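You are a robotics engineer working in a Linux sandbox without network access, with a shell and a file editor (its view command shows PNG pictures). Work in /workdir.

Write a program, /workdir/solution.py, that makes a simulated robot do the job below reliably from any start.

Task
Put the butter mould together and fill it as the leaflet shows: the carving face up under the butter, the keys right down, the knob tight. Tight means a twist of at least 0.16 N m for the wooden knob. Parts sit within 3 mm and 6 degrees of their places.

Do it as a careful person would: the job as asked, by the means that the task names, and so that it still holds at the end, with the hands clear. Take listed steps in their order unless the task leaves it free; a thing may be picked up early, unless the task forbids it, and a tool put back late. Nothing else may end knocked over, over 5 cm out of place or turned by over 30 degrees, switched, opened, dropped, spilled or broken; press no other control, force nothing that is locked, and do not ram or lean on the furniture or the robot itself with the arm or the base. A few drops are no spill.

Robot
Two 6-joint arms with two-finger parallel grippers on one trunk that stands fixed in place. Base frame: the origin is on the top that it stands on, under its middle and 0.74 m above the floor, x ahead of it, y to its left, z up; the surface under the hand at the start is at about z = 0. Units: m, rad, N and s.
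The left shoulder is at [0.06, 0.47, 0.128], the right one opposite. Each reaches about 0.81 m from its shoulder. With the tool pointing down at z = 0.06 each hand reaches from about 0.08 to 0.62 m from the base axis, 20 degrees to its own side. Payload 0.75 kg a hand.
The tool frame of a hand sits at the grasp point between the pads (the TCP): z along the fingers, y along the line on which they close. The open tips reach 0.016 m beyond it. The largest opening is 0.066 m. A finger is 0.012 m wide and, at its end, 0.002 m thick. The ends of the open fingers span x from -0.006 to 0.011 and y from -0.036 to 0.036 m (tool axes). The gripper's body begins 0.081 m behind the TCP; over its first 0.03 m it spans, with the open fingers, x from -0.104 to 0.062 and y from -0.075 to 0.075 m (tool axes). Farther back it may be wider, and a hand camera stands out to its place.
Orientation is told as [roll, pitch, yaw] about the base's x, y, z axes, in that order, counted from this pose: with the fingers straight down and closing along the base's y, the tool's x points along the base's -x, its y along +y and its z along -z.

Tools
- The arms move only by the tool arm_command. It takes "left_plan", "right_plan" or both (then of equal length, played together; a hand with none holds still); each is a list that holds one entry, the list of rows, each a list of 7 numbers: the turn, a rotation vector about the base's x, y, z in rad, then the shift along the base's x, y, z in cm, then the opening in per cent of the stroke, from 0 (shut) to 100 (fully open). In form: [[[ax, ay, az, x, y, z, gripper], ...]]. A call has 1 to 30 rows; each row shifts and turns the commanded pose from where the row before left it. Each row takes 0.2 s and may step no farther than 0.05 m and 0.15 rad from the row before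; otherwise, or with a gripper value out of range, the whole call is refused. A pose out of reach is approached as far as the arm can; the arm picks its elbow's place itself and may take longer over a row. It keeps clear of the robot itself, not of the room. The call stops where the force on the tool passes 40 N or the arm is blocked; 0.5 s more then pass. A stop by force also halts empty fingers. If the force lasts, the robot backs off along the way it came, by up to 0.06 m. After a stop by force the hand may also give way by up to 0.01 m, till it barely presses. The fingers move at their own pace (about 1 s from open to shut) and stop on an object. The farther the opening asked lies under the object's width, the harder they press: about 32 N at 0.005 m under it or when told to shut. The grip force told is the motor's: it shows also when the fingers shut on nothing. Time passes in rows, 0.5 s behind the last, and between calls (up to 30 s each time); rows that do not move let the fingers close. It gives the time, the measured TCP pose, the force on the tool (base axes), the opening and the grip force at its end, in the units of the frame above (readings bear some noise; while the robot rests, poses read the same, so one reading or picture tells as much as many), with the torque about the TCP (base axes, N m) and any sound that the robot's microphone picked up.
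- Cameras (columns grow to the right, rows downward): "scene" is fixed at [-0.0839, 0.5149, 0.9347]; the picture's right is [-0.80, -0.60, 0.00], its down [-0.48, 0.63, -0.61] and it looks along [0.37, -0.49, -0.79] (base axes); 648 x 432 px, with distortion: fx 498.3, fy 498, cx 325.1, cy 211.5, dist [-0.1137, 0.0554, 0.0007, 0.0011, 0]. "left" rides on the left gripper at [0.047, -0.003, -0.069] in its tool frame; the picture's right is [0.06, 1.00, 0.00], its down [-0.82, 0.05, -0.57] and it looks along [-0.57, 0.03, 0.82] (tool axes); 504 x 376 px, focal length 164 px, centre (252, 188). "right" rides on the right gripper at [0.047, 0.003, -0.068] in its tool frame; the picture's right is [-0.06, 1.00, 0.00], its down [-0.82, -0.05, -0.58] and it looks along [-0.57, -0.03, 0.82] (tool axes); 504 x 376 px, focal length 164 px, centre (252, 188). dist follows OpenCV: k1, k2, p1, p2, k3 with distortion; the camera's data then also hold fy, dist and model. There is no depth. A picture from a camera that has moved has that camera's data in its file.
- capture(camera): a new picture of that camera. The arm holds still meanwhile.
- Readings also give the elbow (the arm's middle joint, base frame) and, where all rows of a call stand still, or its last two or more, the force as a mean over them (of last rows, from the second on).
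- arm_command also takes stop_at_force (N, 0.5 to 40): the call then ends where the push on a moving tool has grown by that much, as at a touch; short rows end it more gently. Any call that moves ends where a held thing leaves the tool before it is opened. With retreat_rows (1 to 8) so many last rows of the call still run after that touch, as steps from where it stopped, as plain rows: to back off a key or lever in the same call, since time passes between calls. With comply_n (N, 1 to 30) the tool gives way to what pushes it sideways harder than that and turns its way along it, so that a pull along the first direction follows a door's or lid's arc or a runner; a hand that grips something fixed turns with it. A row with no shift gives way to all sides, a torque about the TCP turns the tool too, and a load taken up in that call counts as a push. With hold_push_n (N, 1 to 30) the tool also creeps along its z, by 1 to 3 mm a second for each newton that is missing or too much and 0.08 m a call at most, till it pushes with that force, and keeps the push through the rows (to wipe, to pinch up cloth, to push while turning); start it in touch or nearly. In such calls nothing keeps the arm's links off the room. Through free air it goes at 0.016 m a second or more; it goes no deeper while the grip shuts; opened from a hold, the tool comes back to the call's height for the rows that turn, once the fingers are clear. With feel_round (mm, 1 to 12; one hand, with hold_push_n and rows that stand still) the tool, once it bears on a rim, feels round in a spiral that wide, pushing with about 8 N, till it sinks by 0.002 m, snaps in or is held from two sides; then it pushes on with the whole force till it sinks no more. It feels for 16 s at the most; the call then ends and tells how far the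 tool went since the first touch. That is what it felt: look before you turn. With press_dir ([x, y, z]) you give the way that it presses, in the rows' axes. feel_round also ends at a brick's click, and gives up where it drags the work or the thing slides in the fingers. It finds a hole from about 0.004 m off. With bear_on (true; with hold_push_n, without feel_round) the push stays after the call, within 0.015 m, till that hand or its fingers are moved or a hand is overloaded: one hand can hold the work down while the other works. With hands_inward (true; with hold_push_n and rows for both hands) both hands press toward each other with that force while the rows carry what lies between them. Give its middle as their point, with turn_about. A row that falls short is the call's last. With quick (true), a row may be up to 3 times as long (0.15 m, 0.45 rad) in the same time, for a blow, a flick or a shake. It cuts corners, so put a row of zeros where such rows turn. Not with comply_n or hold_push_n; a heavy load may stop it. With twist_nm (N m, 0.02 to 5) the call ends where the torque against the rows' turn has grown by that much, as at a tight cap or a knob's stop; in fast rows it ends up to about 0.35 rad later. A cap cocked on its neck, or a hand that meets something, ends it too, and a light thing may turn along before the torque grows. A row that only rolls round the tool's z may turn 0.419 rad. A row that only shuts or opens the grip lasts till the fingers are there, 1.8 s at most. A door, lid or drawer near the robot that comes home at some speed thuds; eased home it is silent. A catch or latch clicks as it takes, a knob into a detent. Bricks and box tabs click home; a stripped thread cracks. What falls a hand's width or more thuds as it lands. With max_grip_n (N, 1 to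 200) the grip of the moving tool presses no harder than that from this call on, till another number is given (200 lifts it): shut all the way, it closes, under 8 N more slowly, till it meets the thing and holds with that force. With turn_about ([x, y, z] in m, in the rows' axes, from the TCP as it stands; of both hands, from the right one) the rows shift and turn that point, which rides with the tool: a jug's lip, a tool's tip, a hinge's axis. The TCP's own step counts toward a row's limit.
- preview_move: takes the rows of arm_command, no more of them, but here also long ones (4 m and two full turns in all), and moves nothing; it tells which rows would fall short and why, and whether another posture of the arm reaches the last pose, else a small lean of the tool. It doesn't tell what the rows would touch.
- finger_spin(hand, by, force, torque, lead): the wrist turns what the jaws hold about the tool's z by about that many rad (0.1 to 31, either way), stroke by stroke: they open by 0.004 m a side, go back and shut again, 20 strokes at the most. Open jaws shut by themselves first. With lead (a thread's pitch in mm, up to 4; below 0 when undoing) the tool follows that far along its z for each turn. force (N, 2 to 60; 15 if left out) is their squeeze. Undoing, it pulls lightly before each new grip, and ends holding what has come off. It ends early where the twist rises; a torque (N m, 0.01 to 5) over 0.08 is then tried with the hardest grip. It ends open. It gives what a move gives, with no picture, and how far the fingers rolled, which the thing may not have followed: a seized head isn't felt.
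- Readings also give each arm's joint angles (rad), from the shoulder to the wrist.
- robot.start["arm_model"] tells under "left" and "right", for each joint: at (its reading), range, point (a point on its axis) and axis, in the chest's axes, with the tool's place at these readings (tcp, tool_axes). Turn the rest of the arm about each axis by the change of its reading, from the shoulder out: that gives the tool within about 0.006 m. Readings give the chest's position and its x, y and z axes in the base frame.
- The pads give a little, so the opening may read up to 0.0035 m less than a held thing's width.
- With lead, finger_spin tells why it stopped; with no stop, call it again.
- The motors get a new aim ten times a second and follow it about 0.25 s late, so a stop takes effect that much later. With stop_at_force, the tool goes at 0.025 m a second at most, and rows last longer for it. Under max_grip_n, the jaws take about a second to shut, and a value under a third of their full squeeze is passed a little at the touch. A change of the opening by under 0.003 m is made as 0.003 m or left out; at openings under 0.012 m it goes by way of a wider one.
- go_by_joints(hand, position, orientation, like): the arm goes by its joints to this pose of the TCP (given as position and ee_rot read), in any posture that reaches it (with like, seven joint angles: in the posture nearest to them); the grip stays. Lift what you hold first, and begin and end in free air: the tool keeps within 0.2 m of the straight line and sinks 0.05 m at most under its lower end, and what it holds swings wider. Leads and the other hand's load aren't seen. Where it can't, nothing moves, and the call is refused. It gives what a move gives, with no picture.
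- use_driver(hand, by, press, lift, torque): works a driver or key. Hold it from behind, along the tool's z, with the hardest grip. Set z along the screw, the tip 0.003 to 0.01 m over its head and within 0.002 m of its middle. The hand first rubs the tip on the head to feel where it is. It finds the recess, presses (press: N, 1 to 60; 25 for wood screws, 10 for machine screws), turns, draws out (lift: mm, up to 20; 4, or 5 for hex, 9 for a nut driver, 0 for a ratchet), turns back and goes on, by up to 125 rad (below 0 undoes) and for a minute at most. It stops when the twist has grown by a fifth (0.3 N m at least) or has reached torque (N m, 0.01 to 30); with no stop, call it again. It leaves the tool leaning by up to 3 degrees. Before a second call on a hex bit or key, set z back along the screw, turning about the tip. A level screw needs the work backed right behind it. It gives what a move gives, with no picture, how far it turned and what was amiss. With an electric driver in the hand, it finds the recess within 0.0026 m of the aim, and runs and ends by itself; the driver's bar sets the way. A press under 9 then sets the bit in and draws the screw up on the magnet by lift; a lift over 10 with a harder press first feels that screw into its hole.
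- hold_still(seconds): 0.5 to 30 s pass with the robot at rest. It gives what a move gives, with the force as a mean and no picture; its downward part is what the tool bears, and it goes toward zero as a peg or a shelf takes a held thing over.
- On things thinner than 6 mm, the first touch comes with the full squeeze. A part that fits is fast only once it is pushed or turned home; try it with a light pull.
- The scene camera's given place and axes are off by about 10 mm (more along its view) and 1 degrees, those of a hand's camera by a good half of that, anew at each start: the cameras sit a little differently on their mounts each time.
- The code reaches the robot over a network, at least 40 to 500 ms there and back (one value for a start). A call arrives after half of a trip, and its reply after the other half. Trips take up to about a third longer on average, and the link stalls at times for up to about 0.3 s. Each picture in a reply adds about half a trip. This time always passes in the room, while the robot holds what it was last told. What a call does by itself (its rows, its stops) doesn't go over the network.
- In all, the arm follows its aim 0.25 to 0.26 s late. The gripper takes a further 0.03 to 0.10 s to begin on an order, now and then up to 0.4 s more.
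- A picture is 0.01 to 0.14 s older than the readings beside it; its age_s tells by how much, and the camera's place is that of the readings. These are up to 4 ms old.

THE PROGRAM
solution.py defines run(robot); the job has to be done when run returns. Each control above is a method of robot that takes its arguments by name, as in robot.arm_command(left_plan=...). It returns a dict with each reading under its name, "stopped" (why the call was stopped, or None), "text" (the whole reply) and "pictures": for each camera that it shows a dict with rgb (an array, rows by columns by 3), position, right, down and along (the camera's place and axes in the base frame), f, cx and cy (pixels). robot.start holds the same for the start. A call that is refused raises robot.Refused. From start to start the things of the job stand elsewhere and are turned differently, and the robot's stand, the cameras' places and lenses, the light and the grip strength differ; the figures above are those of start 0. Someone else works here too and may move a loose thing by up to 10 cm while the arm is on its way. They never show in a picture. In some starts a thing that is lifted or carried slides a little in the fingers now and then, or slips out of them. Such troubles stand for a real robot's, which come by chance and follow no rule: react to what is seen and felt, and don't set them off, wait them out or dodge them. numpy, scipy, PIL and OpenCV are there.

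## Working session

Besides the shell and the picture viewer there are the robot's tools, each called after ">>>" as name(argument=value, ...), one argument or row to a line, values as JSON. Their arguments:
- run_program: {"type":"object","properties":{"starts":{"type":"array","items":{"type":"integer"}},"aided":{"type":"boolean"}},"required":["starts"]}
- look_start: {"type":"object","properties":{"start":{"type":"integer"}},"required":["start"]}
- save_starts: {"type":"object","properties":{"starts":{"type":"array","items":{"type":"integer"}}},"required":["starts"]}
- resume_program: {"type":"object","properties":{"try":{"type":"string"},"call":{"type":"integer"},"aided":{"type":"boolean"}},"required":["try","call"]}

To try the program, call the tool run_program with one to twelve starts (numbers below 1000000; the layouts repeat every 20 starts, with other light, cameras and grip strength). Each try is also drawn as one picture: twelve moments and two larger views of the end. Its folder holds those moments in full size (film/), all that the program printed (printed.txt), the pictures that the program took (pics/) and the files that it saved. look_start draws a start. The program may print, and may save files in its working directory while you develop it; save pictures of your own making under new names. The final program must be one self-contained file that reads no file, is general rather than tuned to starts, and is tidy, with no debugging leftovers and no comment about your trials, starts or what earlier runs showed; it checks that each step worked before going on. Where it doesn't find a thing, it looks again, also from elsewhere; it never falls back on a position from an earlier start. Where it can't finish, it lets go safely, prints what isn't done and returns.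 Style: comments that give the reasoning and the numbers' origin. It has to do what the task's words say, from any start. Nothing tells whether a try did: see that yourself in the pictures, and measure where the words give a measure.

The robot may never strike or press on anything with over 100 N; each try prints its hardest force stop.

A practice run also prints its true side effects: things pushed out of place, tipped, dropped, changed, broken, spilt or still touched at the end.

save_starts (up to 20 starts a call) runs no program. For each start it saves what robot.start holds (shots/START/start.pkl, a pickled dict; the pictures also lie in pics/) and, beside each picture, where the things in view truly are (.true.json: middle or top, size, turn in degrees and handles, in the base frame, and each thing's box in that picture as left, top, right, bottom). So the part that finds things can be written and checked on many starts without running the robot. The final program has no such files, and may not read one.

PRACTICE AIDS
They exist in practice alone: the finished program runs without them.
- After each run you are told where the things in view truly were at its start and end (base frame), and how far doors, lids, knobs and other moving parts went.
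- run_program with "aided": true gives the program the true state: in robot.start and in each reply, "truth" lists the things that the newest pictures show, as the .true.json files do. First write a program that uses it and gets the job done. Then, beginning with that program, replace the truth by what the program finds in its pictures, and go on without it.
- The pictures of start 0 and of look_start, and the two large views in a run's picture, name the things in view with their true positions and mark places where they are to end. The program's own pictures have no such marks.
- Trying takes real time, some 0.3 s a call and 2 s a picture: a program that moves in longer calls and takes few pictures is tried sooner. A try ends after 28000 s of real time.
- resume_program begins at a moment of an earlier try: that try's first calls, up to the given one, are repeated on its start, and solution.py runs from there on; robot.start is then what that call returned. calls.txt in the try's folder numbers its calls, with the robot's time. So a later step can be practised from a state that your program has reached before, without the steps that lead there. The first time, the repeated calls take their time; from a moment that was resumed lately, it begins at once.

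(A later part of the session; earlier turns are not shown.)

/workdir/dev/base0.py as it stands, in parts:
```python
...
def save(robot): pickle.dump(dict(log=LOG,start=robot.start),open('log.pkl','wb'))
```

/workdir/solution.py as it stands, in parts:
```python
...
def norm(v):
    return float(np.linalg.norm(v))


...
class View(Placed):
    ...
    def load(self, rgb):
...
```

>>> run_program(
  starts=[210,211,212,213,214,215,216,217,218,219],
)

```text
start 210: the program ran to its end; ended at 1393 s after 757 calls; force stops 0; side effects: none; picture: runs/067_start210/film.png
truly, at the start (base frame, m): mould plinth middle [0.335, 0.015, 0.011], turned -90.0 degrees; end board middle [0.302, 0.25, 0.045], turned -90.0 degrees; side board middle [0.262, 0.38, 0.041], turned -90.0 degrees; end board middle [0.158, 0.163, 0.035], turned -95.0 degrees; side board middle [0.347, 0.38, 0.041], turned -90.0 degrees; walnut key middle [0.251, -0.155, 0.046], turned -90.0 degrees; walnut key middle [0.25, -0.215, 0.046], turned -90.0 degrees; walnut key middle [0.25, -0.275, 0.046], turned -90.0 degrees; walnut key middle [0.25, -0.335, 0.046], turned -90.0 degrees; carved block middle [0.464, 0.271, 0.016], turned 88.0 degrees; butter block middle [0.383, -0.176, 0.029], turned -4.0 degrees; presser plate middle [0.386, -0.377, 0.032], turned 14.0 degrees; wooden knob middle [0.472, -0.26, 0.027], turned -90.0 degrees; butter board middle [0.362, -0.28, 0.016], turned -90.0 degrees; mould board middle [0.362, 0.31, 0.011], turned -90.0 degrees; butter mould leaflet middle [0.635, 0.015, 0.133], turned -90.0 degrees
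truly, at the end (base frame, m): mould plinth middle [0.335, 0.014, 0.011], turned -90.0 degrees; end board middle [0.335, -0.045, 0.049], turned -90.0 degrees; side board middle [0.37, 0.013, 0.053], turned -91.0 degrees; end board middle [0.336, 0.073, 0.049], turned -90.0 degrees; side board middle [0.3, 0.014, 0.053], turned -91.0 degrees; walnut key middle [0.386, 0.073, 0.066], turned -91.0 degrees; walnut key middle [0.285, 0.073, 0.066], turned 90.0 degrees; walnut key middle [0.385, -0.045, 0.066], turned -90.0 degrees; walnut key middle [0.284, -0.045, 0.066], turned 90.0 degrees; presser plate middle [0.335, 0.013, 0.094], turned 88.0 degrees; wooden knob middle [0.335, 0.013, 0.121], turned -73.0 degrees; mould board middle [0.362, 0.31, 0.011], turned -90.0 degrees; butter board middle [0.362, -0.28, 0.016], turned -90.0 degrees
Trouble: the knob is not where it was.
The mould is together and filled, and the knob is tight.

start 211: the program ran to its end; ended at 1323 s after 744 calls; force stops 0; side effects: none; picture: runs/067_start211/film.png
truly, at the start (base frame, m): mould plinth middle [0.335, 0.065, 0.011], turned -90.0 degrees; end board middle [0.302, 0.3, 0.045], turned -90.0 degrees; side board middle [0.262, 0.43, 0.041], turned -90.0 degrees; end board middle [0.283, 0.239, 0.045], turned -95.0 degrees; side board middle [0.347, 0.43, 0.041], turned -90.0 degrees; walnut key middle [0.251, -0.105, 0.046], turned -90.0 degrees; walnut key middle [0.25, -0.165, 0.046], turned -90.0 degrees; walnut key middle [0.25, -0.225, 0.046], turned -90.0 degrees; walnut key middle [0.25, -0.285, 0.046], turned -90.0 degrees; carved block middle [0.468, 0.296, 0.016], turned 112.0 degrees; butter block middle [0.466, -0.123, 0.029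], turned 59.0 degrees; presser plate middle [0.453, -0.348, 0.032], turned 13.0 degrees; wooden knob middle [0.472, -0.21, 0.027], turned -90.0 degrees; mould board middle [0.362, 0.36, 0.011], turned -90.0 degrees; butter board middle [0.362, -0.23, 0.016], turned -90.0 degrees; butter mould leaflet middle [0.635, 0.065, 0.133], turned -90.0 degrees
truly, at the end (base frame, m): mould plinth middle [0.336, 0.064, 0.011], turned -90.0 degrees; end board middle [0.336, 0.005, 0.049], turned -90.0 degrees; side board middle [0.37, 0.065, 0.053], turned -90.0 degrees; end board middle [0.336, 0.124, 0.049], turned -90.0 degrees; side board middle [0.301, 0.065, 0.053], turned -90.0 degrees; walnut key middle [0.386, 0.006, 0.066], turned -90.0 degrees; walnut key middle [0.285, 0.005, 0.066], turned 90.0 degrees; walnut key middle [0.386, 0.124, 0.066], turned -91.0 degrees; walnut key middle [0.286, 0.124, 0.066], turned 90.0 degrees; presser plate middle [0.336, 0.065, 0.094], turned 88.0 degrees; wooden knob middle [0.336, 0.065, 0.121], turned 55.0 degrees; mould board middle [0.362, 0.36, 0.011], turned -90.0 degrees; butter board middle [0.361, -0.231, 0.016], turned -90.0 degrees
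The mould is together and filled, and the knob is tight.

start 212: the program ran to its end; ended at 1272 s after 698 calls; force stops 0; side effects: none; picture: runs/067_start212/film.png
truly, at the start (base frame, m): mould plinth middle [0.335, 0.015, 0.011], turned -90.0 degrees; end board middle [0.302, 0.25, 0.045], turned -90.0 degrees; side board middle [0.262, 0.38, 0.041], turned -90.0 degrees; end board middle [0.302, 0.18, 0.045], turned -90.0 degrees; side board middle [0.347, 0.38, 0.041], turned -90.0 degrees; walnut key middle [0.251, -0.155, 0.046], turned -90.0 degrees; walnut key middle [0.25, -0.215, 0.046], turned -90.0 degrees; walnut key middle [0.25, -0.275, 0.046], turned -90.0 degrees; walnut key middle [0.25, -0.335, 0.046], turned -90.0 degrees; carved block middle [0.468, 0.261, 0.016], turned 127.0 degrees; butter block middle [0.404, -0.15, 0.029], turned 176.0 degrees; presser plate middle [0.346, -0.379, 0.032], turned -77.0 degrees; wooden knob middle [0.438, -0.272, 0.027], turned -167.0 degrees; butter board middle [0.362, -0.28, 0.016], turned -90.0 degrees; mould board middle [0.362, 0.31, 0.011], turned -90.0 degrees; butter mould leaflet middle [0.635, 0.015, 0.133], turned -90.0 degrees
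truly, at the end (base frame, m): mould plinth middle [0.335, 0.016, 0.011], turned -90.0 degrees; end board middle [0.334, -0.043, 0.049], turned -91.0 degrees; side board middle [0.369, 0.015, 0.053], turned -91.0 degrees; end board middle [0.335, 0.075, 0.049], turned -91.0 degrees; side board middle [0.3, 0.016, 0.053], turned -91.0 degrees; walnut key middle [0.386, 0.074, 0.066], turned -91.0 degrees; walnut key middle [0.285, 0.075, 0.066], turned 89.0 degrees; walnut key middle [0.385, -0.044, 0.066], turned -91.0 degrees; walnut key middle [0.284, -0.042, 0.066], turned 89.0 degrees; presser plate middle [0.335, 0.015, 0.094], turned -92.0 degrees; wooden knob middle [0.335, 0.015, 0.121], turned 20.0 degrees; mould board middle [0.362, 0.31, 0.011], turned -90.0 degrees; butter board middle [0.362, -0.28, 0.016], turned -90.0 degrees
The mould is together and filled, and the knob is tight.

start 213: the program ran to its end; ended at 1489 s after 757 calls; force stops 0; side effects: none; picture: runs/067_start213/film.png
truly, at the start (base frame, m): mould plinth middle [0.335, 0.015, 0.011], turned -90.0 degrees; end board middle [0.302, 0.25, 0.045], turned -90.0 degrees; side board middle [0.262, 0.38, 0.041], turned -90.0 degrees; end board middle [0.162, 0.149, 0.035], turned -73.0 degrees; side board middle [0.347, 0.38, 0.041], turned -90.0 degrees; walnut key middle [0.251, -0.155, 0.046], turned -90.0 degrees; walnut key middle [0.25, -0.215, 0.046], turned -90.0 degrees; walnut key middle [0.25, -0.275, 0.046], turned -90.0 degrees; walnut key middle [0.25, -0.335, 0.046], turned -90.0 degrees; carved block middle [0.481, 0.289, 0.016], turned 110.0 degrees; butter block middle [0.343, -0.184, 0.029], turned 176.0 degrees; presser plate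 middle [0.37, -0.377, 0.032], turned 83.0 degrees; wooden knob middle [0.472, -0.26, 0.027], turned -90.0 degrees; butter board middle [0.362, -0.28, 0.016], turned -90.0 degrees; mould board middle [0.362, 0.31, 0.011], turned -90.0 degrees; butter mould leaflet middle [0.637, 0.004, 0.133], turned -90.0 degrees
truly, at the end (base frame, m): mould plinth middle [0.328, 0.011, 0.011], turned -91.0 degrees; end board middle [0.327, -0.048, 0.049], turned -91.0 degrees; side board middle [0.362, 0.01, 0.053], turned -91.0 degrees; end board middle [0.329, 0.07, 0.049], turned -91.0 degrees; side board middle [0.293, 0.012, 0.053], turned -91.0 degrees; walnut key middle [0.379, 0.069, 0.066], turned -91.0 degrees; walnut key middle [0.278, 0.071, 0.066], turned 89.0 degrees; walnut key middle [0.377, -0.049, 0.066], turned -91.0 degrees; walnut key middle [0.276, -0.047, 0.066], turned 89.0 degrees; butter block middle [0.328, 0.011, 0.053], turned 88.0 degrees; presser plate middle [0.328, 0.011, 0.094], turned 88.0 degrees; wooden knob middle [0.328, 0.011, 0.121], turned 97.0 degrees; mould board middle [0.362, 0.31, 0.011], turned -90.0 degrees; butter board middle [0.362, -0.28, 0.016], turned -90.0 degrees
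The mould is together and filled, and the knob is tight.

start 214: the program ran to its end; ended at 1340 s after 741 calls; force stops 0; side effects: none; picture: runs/067_start214/film.png
truly, at the start (base frame, m): mould plinth middle [0.335, -0.085, 0.011], turned -90.0 degrees; end board middle [0.302, 0.15, 0.045], turned -90.0 degrees; side board middle [0.262, 0.28, 0.041], turned -90.0 degrees; end board middle [0.213, 0.063, 0.045], turned -86.0 degrees; side board middle [0.347, 0.28, 0.041], turned -90.0 degrees; walnut key middle [0.251, -0.255, 0.046], turned -90.0 degrees; walnut key middle [0.25, -0.315, 0.046], turned -90.0 degrees; walnut key middle [0.25, -0.375, 0.046], turned -90.0 degrees; walnut key middle [0.25, -0.435, 0.046], turned -90.0 degrees; carved block middle [0.452, 0.179, 0.016], turned -149.0 degrees; butter block middle [0.386, -0.299, 0.029], turned 28.0 degrees; presser plate middle [0.467, -0.463, 0.032], turned -109.0 degrees; wooden knob middle [0.472, -0.36, 0.027], turned -90.0 degrees; butter board middle [0.362, -0.38, 0.016], turned -90.0 degrees; mould board middle [0.362, 0.21, 0.011], turned -90.0 degrees; butter mould leaflet middle [0.635, -0.085, 0.133], turned -90.0 degrees
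truly, at the end (base frame, m): mould plinth middle [0.335, -0.083, 0.011], turned -90.0 degrees; end board middle [0.336, -0.024, 0.049], turned -91.0 degrees; side board middle [0.37, -0.083, 0.053], turned -91.0 degrees; end board middle [0.335, -0.142, 0.049], turned -91.0 degrees; side board middle [0.3, -0.082, 0.053], turned -91.0 degrees; walnut key middle [0.387, -0.024, 0.066], turned -91.0 degrees; walnut key middle [0.285, -0.022, 0.066], turned 89.0 degrees; walnut key middle [0.385, -0.142, 0.066], turned -91.0 degrees; walnut key middle [0.284, -0.14, 0.066], turned 89.0 degrees; carved block middle [0.336, -0.083, 0.028], turned 90.0 degrees; butter block middle [0.337, -0.083, 0.053], turned -91.0 degrees; presser plate middle [0.336, -0.082, 0.094], turned -93.0 degrees; wooden knob middle [0.336, -0.082, 0.121], turned -151.0 degrees; butter board middle [0.362, -0.38, 0.016], turned -90.0 degrees; mould board middle [0.362, 0.21, 0.011], turned -90.0 degrees
Trouble: the carved block does not pass between the end boards.
Trouble: the knob is not where it was.
The mould is together and filled, and the knob is tight.

start 215: the program ran to its end; ended at 1380 s after 732 calls; force stops 0; side effects: none; picture: runs/067_start215/film.png
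truly, at the start (base frame, m): mould plinth middle [0.335, 0.065, 0.011], turned -90.0 degrees; end board middle [0.302, 0.3, 0.045], turned -90.0 degrees; side board middle [0.262, 0.43, 0.041], turned -90.0 degrees; end board middle [0.302, 0.23, 0.045], turned -90.0 degrees; side board middle [0.347, 0.43, 0.041], turned -90.0 degrees; walnut key middle [0.251, -0.105, 0.046], turned -90.0 degrees; walnut key middle [0.25, -0.165, 0.046], turned -90.0 degrees; walnut key middle [0.25, -0.225, 0.046], turned -90.0 degrees; walnut key middle [0.25, -0.285, 0.046], turned -90.0 degrees; carved block middle [0.499, 0.428, 0.016], turned -57.0 degrees; butter block middle [0.393, -0.087, 0.029], turned 180.0 degrees; presser plate middle [0.328, -0.394, 0.032], turned -164.0 degrees; wooden knob middle [0.442, -0.22, 0.027], turned -108.0 degrees; butter board middle [0.362, -0.23, 0.016], turned -90.0 degrees; mould board middle [0.362, 0.36, 0.011], turned -90.0 degrees; butter mould leaflet middle [0.638, 0.076, 0.133], turned -90.0 degrees
truly, at the end (base frame, m): mould plinth middle [0.336, 0.066, 0.011], turned -90.0 degrees; end board middle [0.335, 0.007, 0.049], turned -91.0 degrees; side board middle [0.371, 0.066, 0.053], turned -90.0 degrees; end board middle [0.336, 0.125, 0.049], turned -91.0 degrees; side board middle [0.301, 0.067, 0.053], turned -91.0 degrees; walnut key middle [0.286, 0.126, 0.066], turned 90.0 degrees; walnut key middle [0.386, 0.007, 0.066], turned -91.0 degrees; walnut key middle [0.386, 0.125, 0.066], turned -91.0 degrees; walnut key middle [0.285, 0.008, 0.066], turned 89.0 degrees; presser plate middle [0.336, 0.067, 0.094], turned -91.0 degrees; wooden knob middle [0.336, 0.067, 0.121], turned 38.0 degrees; mould board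 middle [0.362, 0.36, 0.011], turned -90.0 degrees; butter board middle [0.362, -0.23, 0.016], turned -90.0 degrees
Trouble: the left arm was stopped in row 9 (left hand): the held thing left the tool; the commanded pose is now the measured one.
Trouble: the knob is not where it was.
The mould is together and filled, and the knob is tight.

start 216: the program ran to its end; ended at 1495 s after 760 calls; force stops 0; side effects: none; picture: runs/067_start216/film.png
truly, at the start (base frame, m): mould plinth middle [0.335, 0.065, 0.011], turned -90.0 degrees; end board middle [0.302, 0.3, 0.045], turned -90.0 degrees; side board middle [0.262, 0.43, 0.041], turned -90.0 degrees; end board middle [0.302, 0.23, 0.045], turned -90.0 degrees; side board middle [0.347, 0.43, 0.041], turned -90.0 degrees; walnut key middle [0.251, -0.105, 0.046], turned -90.0 degrees; walnut key middle [0.25, -0.165, 0.046], turned -90.0 degrees; walnut key middle [0.25, -0.225, 0.046], turned -90.0 degrees; walnut key middle [0.25, -0.285, 0.046], turned -90.0 degrees; carved block middle [0.486, 0.485, 0.016], turned -4.0 degrees; butter block middle [0.355, -0.134, 0.029], turned 77.0 degrees; presser plate middle [0.404, -0.332, 0.032], turned 173.0 degrees; wooden knob middle [0.472, -0.21, 0.027], turned -90.0 degrees; butter board middle [0.362, -0.23, 0.016], turned -90.0 degrees; butter mould leaflet middle [0.635, 0.065, 0.133], turned -90.0 degrees; mould board middle [0.362, 0.36, 0.011], turned -90.0 degrees
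truly, at the end (base frame, m): mould plinth middle [0.335, 0.063, 0.011], turned -90.0 degrees; end board middle [0.335, 0.004, 0.049], turned -90.0 degrees; side board middle [0.37, 0.063, 0.053], turned -91.0 degrees; end board middle [0.335, 0.122, 0.049], turned -91.0 degrees; side board middle [0.301, 0.063, 0.053], turned -90.0 degrees; walnut key middle [0.285, 0.122, 0.066], turned 90.0 degrees; walnut key middle [0.385, 0.004, 0.066], turned -90.0 degrees; walnut key middle [0.386, 0.122, 0.066], turned -91.0 degrees; walnut key middle [0.284, 0.004, 0.066], turned 89.0 degrees; butter block middle [0.335, 0.061, 0.053], turned 90.0 degrees; presser plate middle [0.336, 0.063, 0.094], turned -91.0 degrees; wooden knob middle [0.336, 0.063, 0.121], turned 100.0 degrees; mould board middle [0.362, 0.36, 0.011], turned -90.0 degrees; butter board middle [0.362, -0.23, 0.016], turned -90.0 degrees
Trouble: the knob is not where it was.
The mould is together and filled, and the knob is tight.

start 217: the program ran to its end; ended at 1213 s after 650 calls; force stops 0; side effects: none; picture: runs/067_start217/film.png
truly, at the start (base frame, m): mould plinth middle [0.335, 0.015, 0.011], turned -90.0 degrees; end board middle [0.305, 0.304, 0.045], turned -3.0 degrees; side board middle [0.262, 0.38, 0.041], turned -90.0 degrees; end board middle [0.178, 0.141, 0.035], turned 161.0 degrees; side board middle [0.347, 0.38, 0.041], turned -90.0 degrees; walnut key middle [0.251, -0.155, 0.046], turned -90.0 degrees; walnut key middle [0.25, -0.215, 0.046], turned -90.0 degrees; walnut key middle [0.25, -0.275, 0.046], turned -90.0 degrees; walnut key middle [0.25, -0.335, 0.046], turned -90.0 degrees; carved block middle [0.419, 0.388, 0.016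], turned -10.0 degrees; butter block middle [0.411, -0.189, 0.029], turned 180.0 degrees; presser plate middle [0.358, -0.409, 0.032], turned -10.0 degrees; wooden knob middle [0.472, -0.26, 0.027], turned -90.0 degrees; mould board middle [0.362, 0.31, 0.011], turned -90.0 degrees; butter board middle [0.362, -0.28, 0.016], turned -90.0 degrees; butter mould leaflet middle [0.635, 0.015, 0.133], turned -90.0 degrees
truly, at the end (base frame, m): mould plinth middle [0.336, 0.014, 0.011], turned -90.0 degrees; end board middle [0.335, -0.045, 0.049], turned -90.0 degrees; side board middle [0.371, 0.014, 0.053], turned -90.0 degrees; end board middle [0.336, 0.073, 0.049], turned 89.0 degrees; side board middle [0.301, 0.014, 0.053], turned -90.0 degrees; walnut key middle [0.387, 0.072, 0.066], turned -91.0 degrees; walnut key middle [0.286, 0.073, 0.066], turned 90.0 degrees; walnut key middle [0.386, -0.045, 0.066], turned -90.0 degrees; walnut key middle [0.285, -0.045, 0.066], turned 89.0 degrees; butter block middle [0.336, 0.012, 0.053], turned -90.0 degrees; presser plate middle [0.336, 0.014, 0.094], turned 88.0 degrees; wooden knob middle [0.336, 0.014, 0.121], turned 109.0 degrees; mould board middle [0.362, 0.31, 0.011], turned -90.0 degrees; butter board middle [0.362, -0.28, 0.016], turned -90.0 degrees
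The mould is together and filled, and the knob is tight.

start 218: the program ran to its end; ended at 1637 s after 705 calls; force stops 0; side effects: none; picture: runs/067_start218/film.png
truly, at the start (base frame, m): mould plinth middle [0.335, 0.015, 0.011], turned -90.0 degrees; end board middle [0.302, 0.25, 0.045], turned -90.0 degrees; side board middle [0.262, 0.38, 0.041], turned -90.0 degrees; end board middle [0.302, 0.18, 0.045], turned -90.0 degrees; side board middle [0.347, 0.38, 0.041], turned -90.0 degrees; walnut key middle [0.251, -0.155, 0.046], turned -90.0 degrees; walnut key middle [0.25, -0.215, 0.046], turned -90.0 degrees; walnut key middle [0.25, -0.275, 0.046], turned -90.0 degrees; walnut key middle [0.25, -0.335, 0.046], turned -90.0 degrees; carved block middle [0.49, 0.342, 0.016], turned 102.0 degrees; butter block middle [0.425, -0.164, 0.029], turned -2.0 degrees; presser plate middle [0.401, -0.341, 0.032], turned -94.0 degrees; wooden knob middle [0.472, -0.26, 0.027], turned -90.0 degrees; mould board middle [0.362, 0.31, 0.011], turned -90.0 degrees; butter board middle [0.362, -0.28, 0.016], turned -90.0 degrees; butter mould leaflet middle [0.635, 0.015, 0.133], turned -90.0 degrees
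truly, at the end (base frame, m): mould plinth middle [0.334, 0.017, 0.011], turned -91.0 degrees; end board middle [0.334, -0.042, 0.049], turned -91.0 degrees; side board middle [0.369, 0.017, 0.053], turned -91.0 degrees; end board middle [0.335, 0.076, 0.049], turned -91.0 degrees; side board middle [0.299, 0.018, 0.053], turned -91.0 degrees; walnut key middle [0.385, 0.076, 0.066], turned -91.0 degrees; walnut key middle [0.284, 0.077, 0.066], turned 89.0 degrees; walnut key middle [0.384, -0.042, 0.066], turned -91.0 degrees; walnut key middle [0.283, -0.042, 0.066], turned 89.0 degrees; presser plate middle [0.334, 0.019, 0.094], turned -91.0 degrees; wooden knob middle [0.334, 0.019, 0.121], turned 99.0 degrees; mould board middle [0.362, 0.31, 0.011], turned -90.0 degrees; butter board middle [0.362, -0.28, 0.016], turned -90.0 degrees
Trouble: the carved block is not where it was.
The mould is together and filled, and the knob is tight.

start 219: the program ran to its end; ended at 1321 s after 715 calls; force stops 0; side effects: none; picture: runs/067_start219/film.png
truly, at the start (base frame, m): mould plinth middle [0.335, -0.085, 0.011], turned -90.0 degrees; end board middle [0.302, 0.15, 0.045], turned -90.0 degrees; side board middle [0.262, 0.28, 0.041], turned -90.0 degrees; end board middle [0.297, 0.376, 0.045], turned -175.0 degrees; side board middle [0.347, 0.28, 0.041], turned -90.0 degrees; walnut key middle [0.25, -0.255, 0.046], turned -90.0 degrees; walnut key middle [0.25, -0.315, 0.046], turned -90.0 degrees; walnut key middle [0.25, -0.375, 0.046], turned -90.0 degrees; walnut key middle [0.25, -0.435, 0.046], turned -90.0 degrees; carved block middle [0.505, 0.196, 0.016], turned 136.0 degrees; butter block middle [0.365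, -0.295, 0.029], turned -90.0 degrees; presser plate middle [0.508, -0.456, 0.032], turned -131.0 degrees; wooden knob middle [0.472, -0.36, 0.027], turned -90.0 degrees; mould board middle [0.362, 0.21, 0.011], turned -90.0 degrees; butter board middle [0.362, -0.38, 0.016], turned -90.0 degrees; butter mould leaflet middle [0.635, -0.085, 0.133], turned -90.0 degrees
truly, at the end (base frame, m): mould plinth middle [0.336, -0.085, 0.011], turned -90.0 degrees; end board middle [0.337, -0.025, 0.049], turned -91.0 degrees; side board middle [0.371, -0.085, 0.053], turned -91.0 degrees; end board middle [0.335, -0.143, 0.049], turned 89.0 degrees; side board middle [0.301, -0.084, 0.053], turned -91.0 degrees; walnut key middle [0.387, -0.026, 0.066], turned -91.0 degrees; walnut key middle [0.286, -0.024, 0.066], turned 89.0 degrees; walnut key middle [0.386, -0.144, 0.066], turned -91.0 degrees; walnut key middle [0.285, -0.142, 0.066], turned 89.0 degrees; carved block middle [0.337, -0.085, 0.028], turned 90.0 degrees; butter block middle [0.336, -0.084, 0.053], turned -90.0 degrees; presser plate middle [0.336, -0.084, 0.094], turned -92.0 degrees; wooden knob middle [0.336, -0.084, 0.121], turned -149.0 degrees; butter board middle [0.362, -0.38, 0.016], turned -90.0 degrees; mould board middle [0.362, 0.21, 0.011], turned -90.0 degrees
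The mould is together and filled, and the knob is tight.
```

```bash
cd /workdir; cmp solution.py runs/067_start210/solution.py && echo same; for s in 210 211 212 215 218; do echo $s $(tail -2 runs/067_start$s/calls.txt | tr -s ' ' | cut -c1-40 | tr '\n' ';'); done
python3 - <<'E'
import glob,json,numpy as np
from PIL import Image,ImageDraw
num=lambda f:int(f.split('/')[-1].split('_')[0])
W,H=250,170;im=Image.new('RGB',(W*6,H*5))
for i,d in enumerate(sorted(glob.glob('runs/067_*'))):
    fs=sorted([f for f in glob.glob(d+'/pics/*.png') if 'scene' not in f],key=num)
    J=[json.load(open(f[:-3]+'json')) for f in fs];end=np.array(J[-1]['position'])
    top=[f for f,j in zip(fs,J) if np.linalg.norm(np.array(j['position'])-end)<0.07 and j['right'][1]>0.93 and j['position'][2]>end[2]-0.02 and 'right' in f and num(f)>300]
    def yellow(f):
        a=np.asarray(Image.open(f).convert('RGB')).astype(float)[108:135,225:280];return np.median(a[...,1])
    y=np.array([yellow(f) for f in top]);k=np.argmax(np.diff(y))
    for j,f in enumerate([top[k],top[k+1],fs[-1]]):
        p=Image.open(f).convert('RGB').crop((162,62,342,184)).resize((W,H),Image.BICUBIC).point(lambda v:255*(v/255)**0.75)
        ImageDraw.Draw(p).text((4,4),d[-3:]+' '+f.split('/')[-1],fill=(0,255,255));im.paste(p,((i%2*3+j)*W,i//2*H))
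im.save('pics/b067.png')
E
```

```text
same
210 756 1386.8 s capture;757 1393.1 s arm_command;
211 743 1317.2 s capture;744 1322.9 s arm_command;
212 697 1266.2 s capture;698 1272.0 s arm_command;
215 731 1374.2 s capture;732 1379.9 s arm_command;
218 704 1630.3 s capture;705 1637.2 s arm_command;Traceback (most recent call last):
  File "<stdin>", line 11, in <module>
    return _wrapfunc(a, 'argmax', axis=axis, out=out, **kwds)
    return bound(*args, **kwds)
ValueError: attempt to get argmax of an empty sequence
```

View /workdir/pics/b067.png

```text
The path /workdir/pics/b067.png does not exist. Please provide a valid path.
```

```bash
cd /workdir; python3 - <<'E'
import glob,json,numpy as np
from PIL import Image,ImageDraw
num=lambda f:int(f.split('/')[-1].split('_')[0])
W,H=250,170;im=Image.new('RGB',(W*6,H*5))
for i,d in enumerate(sorted(glob.glob('runs/067_*'))):
    fs=sorted([f for f in glob.glob(d+'/pics/*.png') if 'scene' not in f],key=num)
    J=[json.load(open(f[:-3]+'json')) for f in fs];end=np.array(J[-1]['position'])
    top=[f for f,j in zip(fs,J) if np.linalg.norm(np.array(j['position'])-end)<0.1 and j['right'][1]>0.9 and j['position'][2]>0.2 and 'right' in f and num(f)>300]
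    def yellow(f):
        a=np.asarray(Image.open(f).convert('RGB')).astype(float)[108:135,225:280];return np.median(a[...,1])
    y=np.array([yellow(f) for f in top]);k=np.argmax(np.diff(y))
    for j,f in enumerate([top[k],top[k+1],fs[-1]]):
        p=Image.open(f).convert('RGB').crop((162,62,342,184)).resize((W,H),Image.BICUBIC).point(lambda v:255*(v/255)**0.75)
        ImageDraw.Draw(p).text((4,4),d[-3:]+' '+f.split('/')[-1],fill=(0,255,255));im.paste(p,((i%2*3+j)*W,i//2*H))
im.save('pics/b067.png')
E
```

```text
(no output)
```

View /workdir/pics/b067.png

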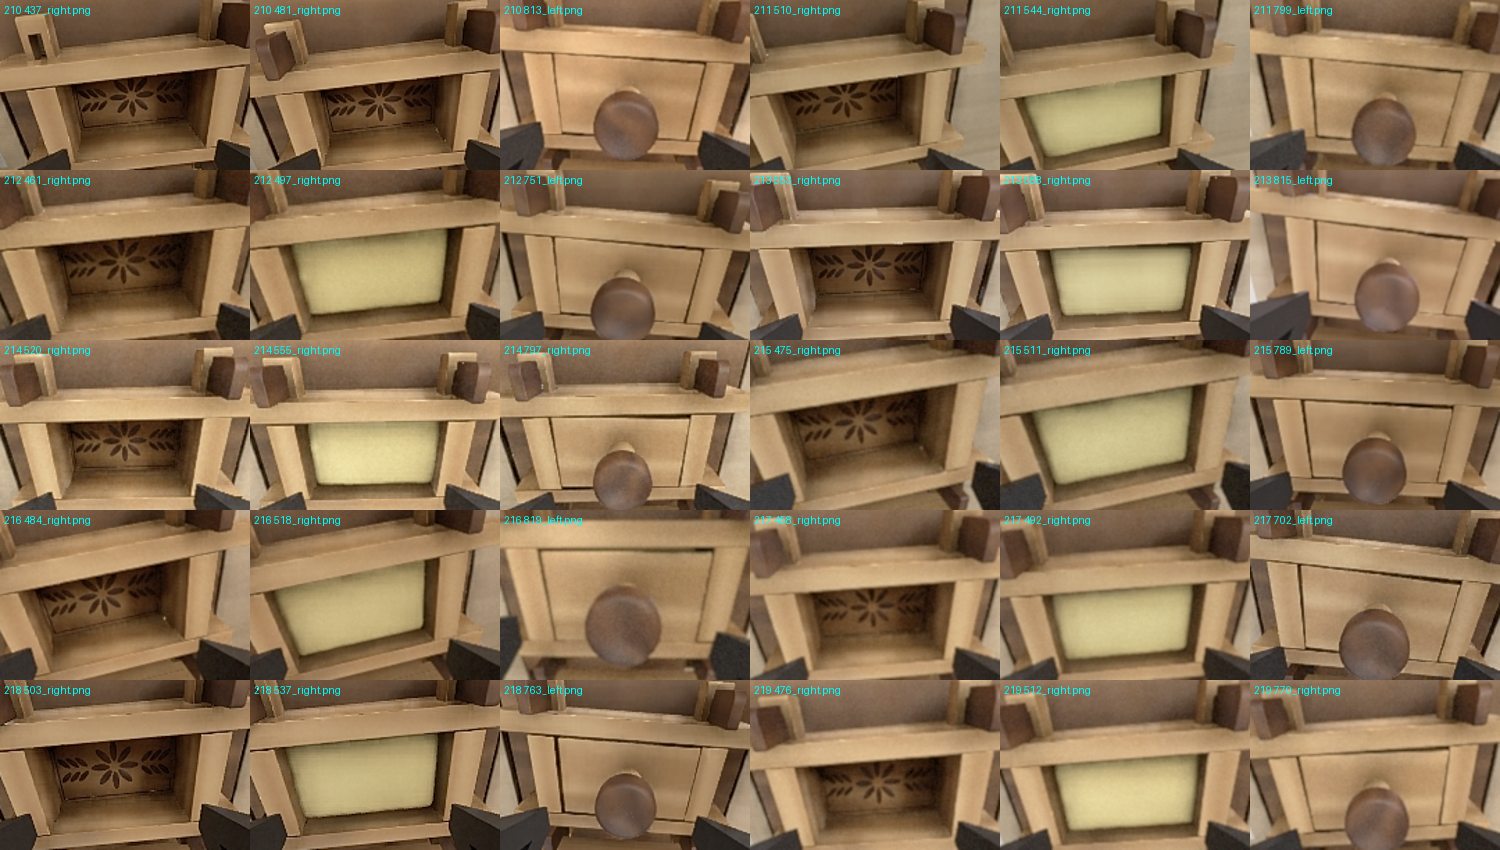

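```bash
cd /workdir && cmp solution.py old/final_067.py && echo same && cat dev/probe_end.py && for s in 210 211 212 215 218; do echo "== $s"; tail -n 3 runs/067_start$s/calls.txt; done; ls runs | tail -n 15
```

```text
same
def run(robot):
    def listed(reply):
        t = {x["name"]: x for x in reply.get("truth", [])}
        if "butter block" in t:
            print([(n, t[n]["centre"], t[n]["yaw"], t[n]["tilt"]) for n in ("mould plinth", "butter block", "carved block") if n in t])
        return "butter block" in t
    s = robot.start
    if listed(s):
        return
    side = min(("left", "right"), key=lambda h: abs(s[h + "_position"][1] - 0.015))
    for step in ([0, 0, 0], [1, 0, 0], [1, 0, 0], [1, 0, 0], [1, 0, 0], [1, 0, 0], [1, 0, 0], [-3, 3, 0], [0, -3, 0], [0, -3, 0], [-4, 0, 0], [-2, 3, 0]):
        robot.arm_command(**{side + "_plan": [[[0, 0, 0, *step, 100]]]})
        if listed(robot.capture(camera=side)):
            return
    print("butter not seen")
== 210
755 1386.7 s arm_command
756 1386.8 s capture
757 1393.1 s arm_command
== 211
742 1317.1 s arm_command
743 1317.2 s capture
744 1322.9 s arm_command
== 212
696 1266.1 s arm_command
697 1266.2 s capture
698 1272.0 s arm_command
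== 215
730 1374.1 s arm_command
731 1374.2 s capture
732 1379.9 s arm_command
== 218
703 1629.9 s arm_command
704 1630.3 s capture
705 1637.2 s arm_command
062_start209
063_start201
064_start202
065_start203
066_start204
067_start210
067_start211
067_start212
067_start213
067_start214
067_start215
067_start216
067_start217
067_start218
067_start219
```

```bash
cd /workdir && cp dev/probe_end.py solution.py && echo ok
```

```text
ok
```

>>> resume_program(
  try="067_start210",
  call=756,
  aided=true,
)

```text
start 210: the program ran to its end; ended at 1387 s after 0 calls; force stops 0; side effects: none; picture: runs/068_start210/film.png
truly, at the start (base frame, m): mould plinth middle [0.335, 0.015, 0.011], turned -90.0 degrees; end board middle [0.302, 0.25, 0.045], turned -90.0 degrees; side board middle [0.262, 0.38, 0.041], turned -90.0 degrees; end board middle [0.158, 0.163, 0.035], turned -95.0 degrees; side board middle [0.347, 0.38, 0.041], turned -90.0 degrees; walnut key middle [0.251, -0.155, 0.046], turned -90.0 degrees; walnut key middle [0.25, -0.215, 0.046], turned -90.0 degrees; walnut key middle [0.25, -0.275, 0.046], turned -90.0 degrees; walnut key middle [0.25, -0.335, 0.046], turned -90.0 degrees; carved block middle [0.464, 0.271, 0.016], turned 88.0 degrees; butter block middle [0.383, -0.176, 0.029], turned -4.0 degrees; presser plate middle [0.386, -0.377, 0.032], turned 14.0 degrees; wooden knob middle [0.472, -0.26, 0.027], turned -90.0 degrees; butter board middle [0.362, -0.28, 0.016], turned -90.0 degrees; mould board middle [0.362, 0.31, 0.011], turned -90.0 degrees; butter mould leaflet middle [0.635, 0.015, 0.133], turned -90.0 degrees
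truly, at the end (base frame, m): mould plinth middle [0.335, 0.014, 0.011], turned -90.0 degrees; end board middle [0.335, -0.045, 0.049], turned -90.0 degrees; side board middle [0.37, 0.013, 0.053], turned -91.0 degrees; end board middle [0.336, 0.073, 0.049], turned -90.0 degrees; side board middle [0.3, 0.014, 0.053], turned -91.0 degrees; walnut key middle [0.386, 0.073, 0.066], turned -91.0 degrees; walnut key middle [0.285, 0.073, 0.066], turned 90.0 degrees; walnut key middle [0.385, -0.045, 0.066], turned -90.0 degrees; walnut key middle [0.284, -0.045, 0.066], turned 90.0 degrees; presser plate middle [0.335, 0.013, 0.094], turned 88.0 degrees; wooden knob middle [0.335, 0.013, 0.121], turned -73.0 degrees; butter board middle [0.362, -0.28, 0.016], turned -90.0 degrees; butter mould leaflet middle [0.635, 0.015, 0.133], turned -90.0 degrees; mould board middle [0.362, 0.31, 0.011], turned -90.0 degrees
[('mould plinth', [0.335, 0.014, 0.011], -90.0, 0), ('butter block', [0.337, 0.012, 0.053], -90.0, 0), ('carved block', [0.335, 0.013, 0.028], 90.0, 0)]
```

>>> resume_program(
  try="067_start211",
  call=743,
  aided=true,
)

```text
start 211: the program ran to its end; ended at 1317 s after 0 calls; force stops 0; side effects: none; picture: runs/069_start211/film.png
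truly, at the start (base frame, m): mould plinth middle [0.335, 0.065, 0.011], turned -90.0 degrees; end board middle [0.302, 0.3, 0.045], turned -90.0 degrees; side board middle [0.262, 0.43, 0.041], turned -90.0 degrees; end board middle [0.283, 0.239, 0.045], turned -95.0 degrees; side board middle [0.347, 0.43, 0.041], turned -90.0 degrees; walnut key middle [0.251, -0.105, 0.046], turned -90.0 degrees; walnut key middle [0.25, -0.165, 0.046], turned -90.0 degrees; walnut key middle [0.25, -0.225, 0.046], turned -90.0 degrees; walnut key middle [0.25, -0.285, 0.046], turned -90.0 degrees; carved block middle [0.468, 0.296, 0.016], turned 112.0 degrees; butter block middle [0.466, -0.123, 0.029], turned 59.0 degrees; presser plate middle [0.453, -0.348, 0.032], turned 13.0 degrees; wooden knob middle [0.472, -0.21, 0.027], turned -90.0 degrees; mould board middle [0.362, 0.36, 0.011], turned -90.0 degrees; butter board middle [0.362, -0.23, 0.016], turned -90.0 degrees; butter mould leaflet middle [0.635, 0.065, 0.133], turned -90.0 degrees
truly, at the end (base frame, m): mould plinth middle [0.336, 0.064, 0.011], turned -90.0 degrees; end board middle [0.336, 0.005, 0.049], turned -90.0 degrees; side board middle [0.37, 0.065, 0.053], turned -90.0 degrees; end board middle [0.336, 0.124, 0.049], turned -90.0 degrees; side board middle [0.301, 0.065, 0.053], turned -90.0 degrees; walnut key middle [0.386, 0.006, 0.066], turned -90.0 degrees; walnut key middle [0.285, 0.005, 0.066], turned 90.0 degrees; walnut key middle [0.386, 0.124, 0.066], turned -91.0 degrees; walnut key middle [0.286, 0.124, 0.066], turned 90.0 degrees; presser plate middle [0.336, 0.065, 0.094], turned 88.0 degrees; wooden knob middle [0.336, 0.065, 0.121], turned 55.0 degrees; butter mould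 leaflet middle [0.635, 0.065, 0.133], turned -90.0 degrees; butter board middle [0.361, -0.231, 0.016], turned -90.0 degrees; mould board middle [0.362, 0.36, 0.011], turned -90.0 degrees
[('mould plinth', [0.336, 0.064, 0.011], -90.0, 0), ('butter block', [0.337, 0.064, 0.053], 90.0, 0), ('carved block', [0.336, 0.064, 0.028], -90.0, 0)]
```

>>> resume_program(
  try="067_start212",
  call=697,
  aided=true,
)

```text
start 212: the program ran to its end; ended at 1266 s after 0 calls; force stops 0; side effects: none; picture: runs/070_start212/film.png
truly, at the start (base frame, m): mould plinth middle [0.335, 0.015, 0.011], turned -90.0 degrees; end board middle [0.302, 0.25, 0.045], turned -90.0 degrees; side board middle [0.262, 0.38, 0.041], turned -90.0 degrees; end board middle [0.302, 0.18, 0.045], turned -90.0 degrees; side board middle [0.347, 0.38, 0.041], turned -90.0 degrees; walnut key middle [0.251, -0.155, 0.046], turned -90.0 degrees; walnut key middle [0.25, -0.215, 0.046], turned -90.0 degrees; walnut key middle [0.25, -0.275, 0.046], turned -90.0 degrees; walnut key middle [0.25, -0.335, 0.046], turned -90.0 degrees; carved block middle [0.468, 0.261, 0.016], turned 127.0 degrees; butter block middle [0.404, -0.15, 0.029], turned 176.0 degrees; presser plate middle [0.346, -0.379, 0.032], turned -77.0 degrees; wooden knob middle [0.438, -0.272, 0.027], turned -167.0 degrees; butter board middle [0.362, -0.28, 0.016], turned -90.0 degrees; mould board middle [0.362, 0.31, 0.011], turned -90.0 degrees; butter mould leaflet middle [0.635, 0.015, 0.133], turned -90.0 degrees
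truly, at the end (base frame, m): mould plinth middle [0.335, 0.016, 0.011], turned -90.0 degrees; end board middle [0.334, -0.043, 0.049], turned -91.0 degrees; side board middle [0.369, 0.015, 0.053], turned -91.0 degrees; end board middle [0.335, 0.075, 0.049], turned -91.0 degrees; side board middle [0.3, 0.016, 0.053], turned -91.0 degrees; walnut key middle [0.386, 0.074, 0.066], turned -91.0 degrees; walnut key middle [0.285, 0.075, 0.066], turned 89.0 degrees; walnut key middle [0.385, -0.044, 0.066], turned -91.0 degrees; walnut key middle [0.284, -0.042, 0.066], turned 89.0 degrees; presser plate middle [0.335, 0.015, 0.094], turned -92.0 degrees; wooden knob middle [0.335, 0.015, 0.121], turned 20.0 degrees; butter board middle [0.362, -0.28, 0.016], turned -90.0 degrees; butter mould leaflet middle [0.635, 0.015, 0.133], turned -90.0 degrees; mould board middle [0.362, 0.31, 0.011], turned -90.0 degrees
[('mould plinth', [0.335, 0.016, 0.011], -90.0, 0), ('butter block', [0.335, 0.015, 0.053], 89.0, 0), ('carved block', [0.335, 0.015, 0.028], 89.0, 0)]
```

>>> resume_program(
  try="067_start215",
  call=731,
  aided=true,
)

```text
start 215: the program ran to its end; ended at 1374 s after 0 calls; force stops 0; side effects: none; picture: runs/071_start215/film.png
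truly, at the start (base frame, m): mould plinth middle [0.335, 0.065, 0.011], turned -90.0 degrees; end board middle [0.302, 0.3, 0.045], turned -90.0 degrees; side board middle [0.262, 0.43, 0.041], turned -90.0 degrees; end board middle [0.302, 0.23, 0.045], turned -90.0 degrees; side board middle [0.347, 0.43, 0.041], turned -90.0 degrees; walnut key middle [0.251, -0.105, 0.046], turned -90.0 degrees; walnut key middle [0.25, -0.165, 0.046], turned -90.0 degrees; walnut key middle [0.25, -0.225, 0.046], turned -90.0 degrees; walnut key middle [0.25, -0.285, 0.046], turned -90.0 degrees; carved block middle [0.499, 0.428, 0.016], turned -57.0 degrees; butter block middle [0.393, -0.087, 0.029], turned 180.0 degrees; presser plate middle [0.328, -0.394, 0.032], turned -164.0 degrees; wooden knob middle [0.442, -0.22, 0.027], turned -108.0 degrees; butter board middle [0.362, -0.23, 0.016], turned -90.0 degrees; mould board middle [0.362, 0.36, 0.011], turned -90.0 degrees; butter mould leaflet middle [0.638, 0.076, 0.133], turned -90.0 degrees
truly, at the end (base frame, m): mould plinth middle [0.336, 0.066, 0.011], turned -90.0 degrees; end board middle [0.335, 0.007, 0.049], turned -91.0 degrees; side board middle [0.371, 0.066, 0.053], turned -90.0 degrees; end board middle [0.336, 0.125, 0.049], turned -91.0 degrees; side board middle [0.301, 0.067, 0.053], turned -91.0 degrees; walnut key middle [0.286, 0.126, 0.066], turned 90.0 degrees; walnut key middle [0.386, 0.007, 0.066], turned -91.0 degrees; walnut key middle [0.386, 0.125, 0.066], turned -91.0 degrees; walnut key middle [0.285, 0.008, 0.066], turned 89.0 degrees; presser plate middle [0.336, 0.067, 0.094], turned -91.0 degrees; wooden knob middle [0.336, 0.067, 0.121], turned 38.0 degrees; butter mould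 leaflet middle [0.638, 0.076, 0.133], turned -90.0 degrees; butter board middle [0.362, -0.23, 0.016], turned -90.0 degrees; mould board middle [0.362, 0.36, 0.011], turned -90.0 degrees
[('mould plinth', [0.336, 0.066, 0.011], -90.0, 0), ('butter block', [0.335, 0.067, 0.053], 90.0, 0), ('carved block', [0.336, 0.067, 0.028], 90.0, 0)]
```

>>> resume_program(
  try="067_start218",
  call=704,
  aided=true,
)

```text
start 218: the program ran to its end; ended at 1631 s after 0 calls; force stops 0; side effects: none; picture: runs/072_start218/film.png
truly, at the start (base frame, m): mould plinth middle [0.335, 0.015, 0.011], turned -90.0 degrees; end board middle [0.302, 0.25, 0.045], turned -90.0 degrees; side board middle [0.262, 0.38, 0.041], turned -90.0 degrees; end board middle [0.302, 0.18, 0.045], turned -90.0 degrees; side board middle [0.347, 0.38, 0.041], turned -90.0 degrees; walnut key middle [0.251, -0.155, 0.046], turned -90.0 degrees; walnut key middle [0.25, -0.215, 0.046], turned -90.0 degrees; walnut key middle [0.25, -0.275, 0.046], turned -90.0 degrees; walnut key middle [0.25, -0.335, 0.046], turned -90.0 degrees; carved block middle [0.49, 0.342, 0.016], turned 102.0 degrees; butter block middle [0.425, -0.164, 0.029], turned -2.0 degrees; presser plate middle [0.401, -0.341, 0.032], turned -94.0 degrees; wooden knob middle [0.472, -0.26, 0.027], turned -90.0 degrees; mould board middle [0.362, 0.31, 0.011], turned -90.0 degrees; butter board middle [0.362, -0.28, 0.016], turned -90.0 degrees; butter mould leaflet middle [0.635, 0.015, 0.133], turned -90.0 degrees
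truly, at the end (base frame, m): mould plinth middle [0.334, 0.017, 0.011], turned -91.0 degrees; end board middle [0.334, -0.042, 0.049], turned -91.0 degrees; side board middle [0.369, 0.017, 0.053], turned -91.0 degrees; end board middle [0.335, 0.076, 0.049], turned -91.0 degrees; side board middle [0.299, 0.018, 0.053], turned -91.0 degrees; walnut key middle [0.385, 0.076, 0.066], turned -91.0 degrees; walnut key middle [0.284, 0.077, 0.066], turned 89.0 degrees; walnut key middle [0.384, -0.042, 0.066], turned -91.0 degrees; walnut key middle [0.283, -0.042, 0.066], turned 89.0 degrees; presser plate middle [0.334, 0.019, 0.094], turned -91.0 degrees; wooden knob middle [0.334, 0.019, 0.121], turned 99.0 degrees; butter board middle [0.362, -0.28, 0.016], turned -90.0 degrees; butter mould leaflet middle [0.635, 0.015, 0.133], turned -90.0 degrees; mould board middle [0.362, 0.31, 0.011], turned -90.0 degrees
[('mould plinth', [0.334, 0.017, 0.011], -91.0, 0), ('butter block', [0.333, 0.016, 0.053], 89.0, 0), ('carved block', [0.335, 0.017, 0.028], 89.0, 0)]
```

```bash
cd /workdir && cp old/final_067.py solution.py && cmp solution.py runs/067_start210/solution.py && echo restored
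```

```text
restored
```

```bash
cd /workdir && cmp solution.py old/final_067.py && python3 -c "import ast;ast.parse(open('solution.py').read());print('final file in place, parses')"; for s in 210 211 212 213 214 215 216 217 218 219; do echo "== $s"; cat runs/067_start$s/printed.txt | cut -c1-200; done
```

```text
final file in place, parses
== 210
Trouble: the knob is not where it was.
The mould is together and filled, and the knob is tight.
== 211
The mould is together and filled, and the knob is tight.
== 212
The mould is together and filled, and the knob is tight.
== 213
The mould is together and filled, and the knob is tight.
== 214
Trouble: the carved block does not pass between the end boards.
Trouble: the knob is not where it was.
The mould is together and filled, and the knob is tight.
== 215
Trouble: the left arm was stopped in row 9 (left hand): the held thing left the tool; the commanded pose is now the measured one.
Trouble: the knob is not where it was.
The mould is together and filled, and the knob is tight.
== 216
Trouble: the knob is not where it was.
The mould is together and filled, and the knob is tight.
== 217
The mould is together and filled, and the knob is tight.
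== 218
Trouble: the carved block is not where it was.
The mould is together and filled, and the knob is tight.
== 219
The mould is together and filled, and the knob is tight.
```

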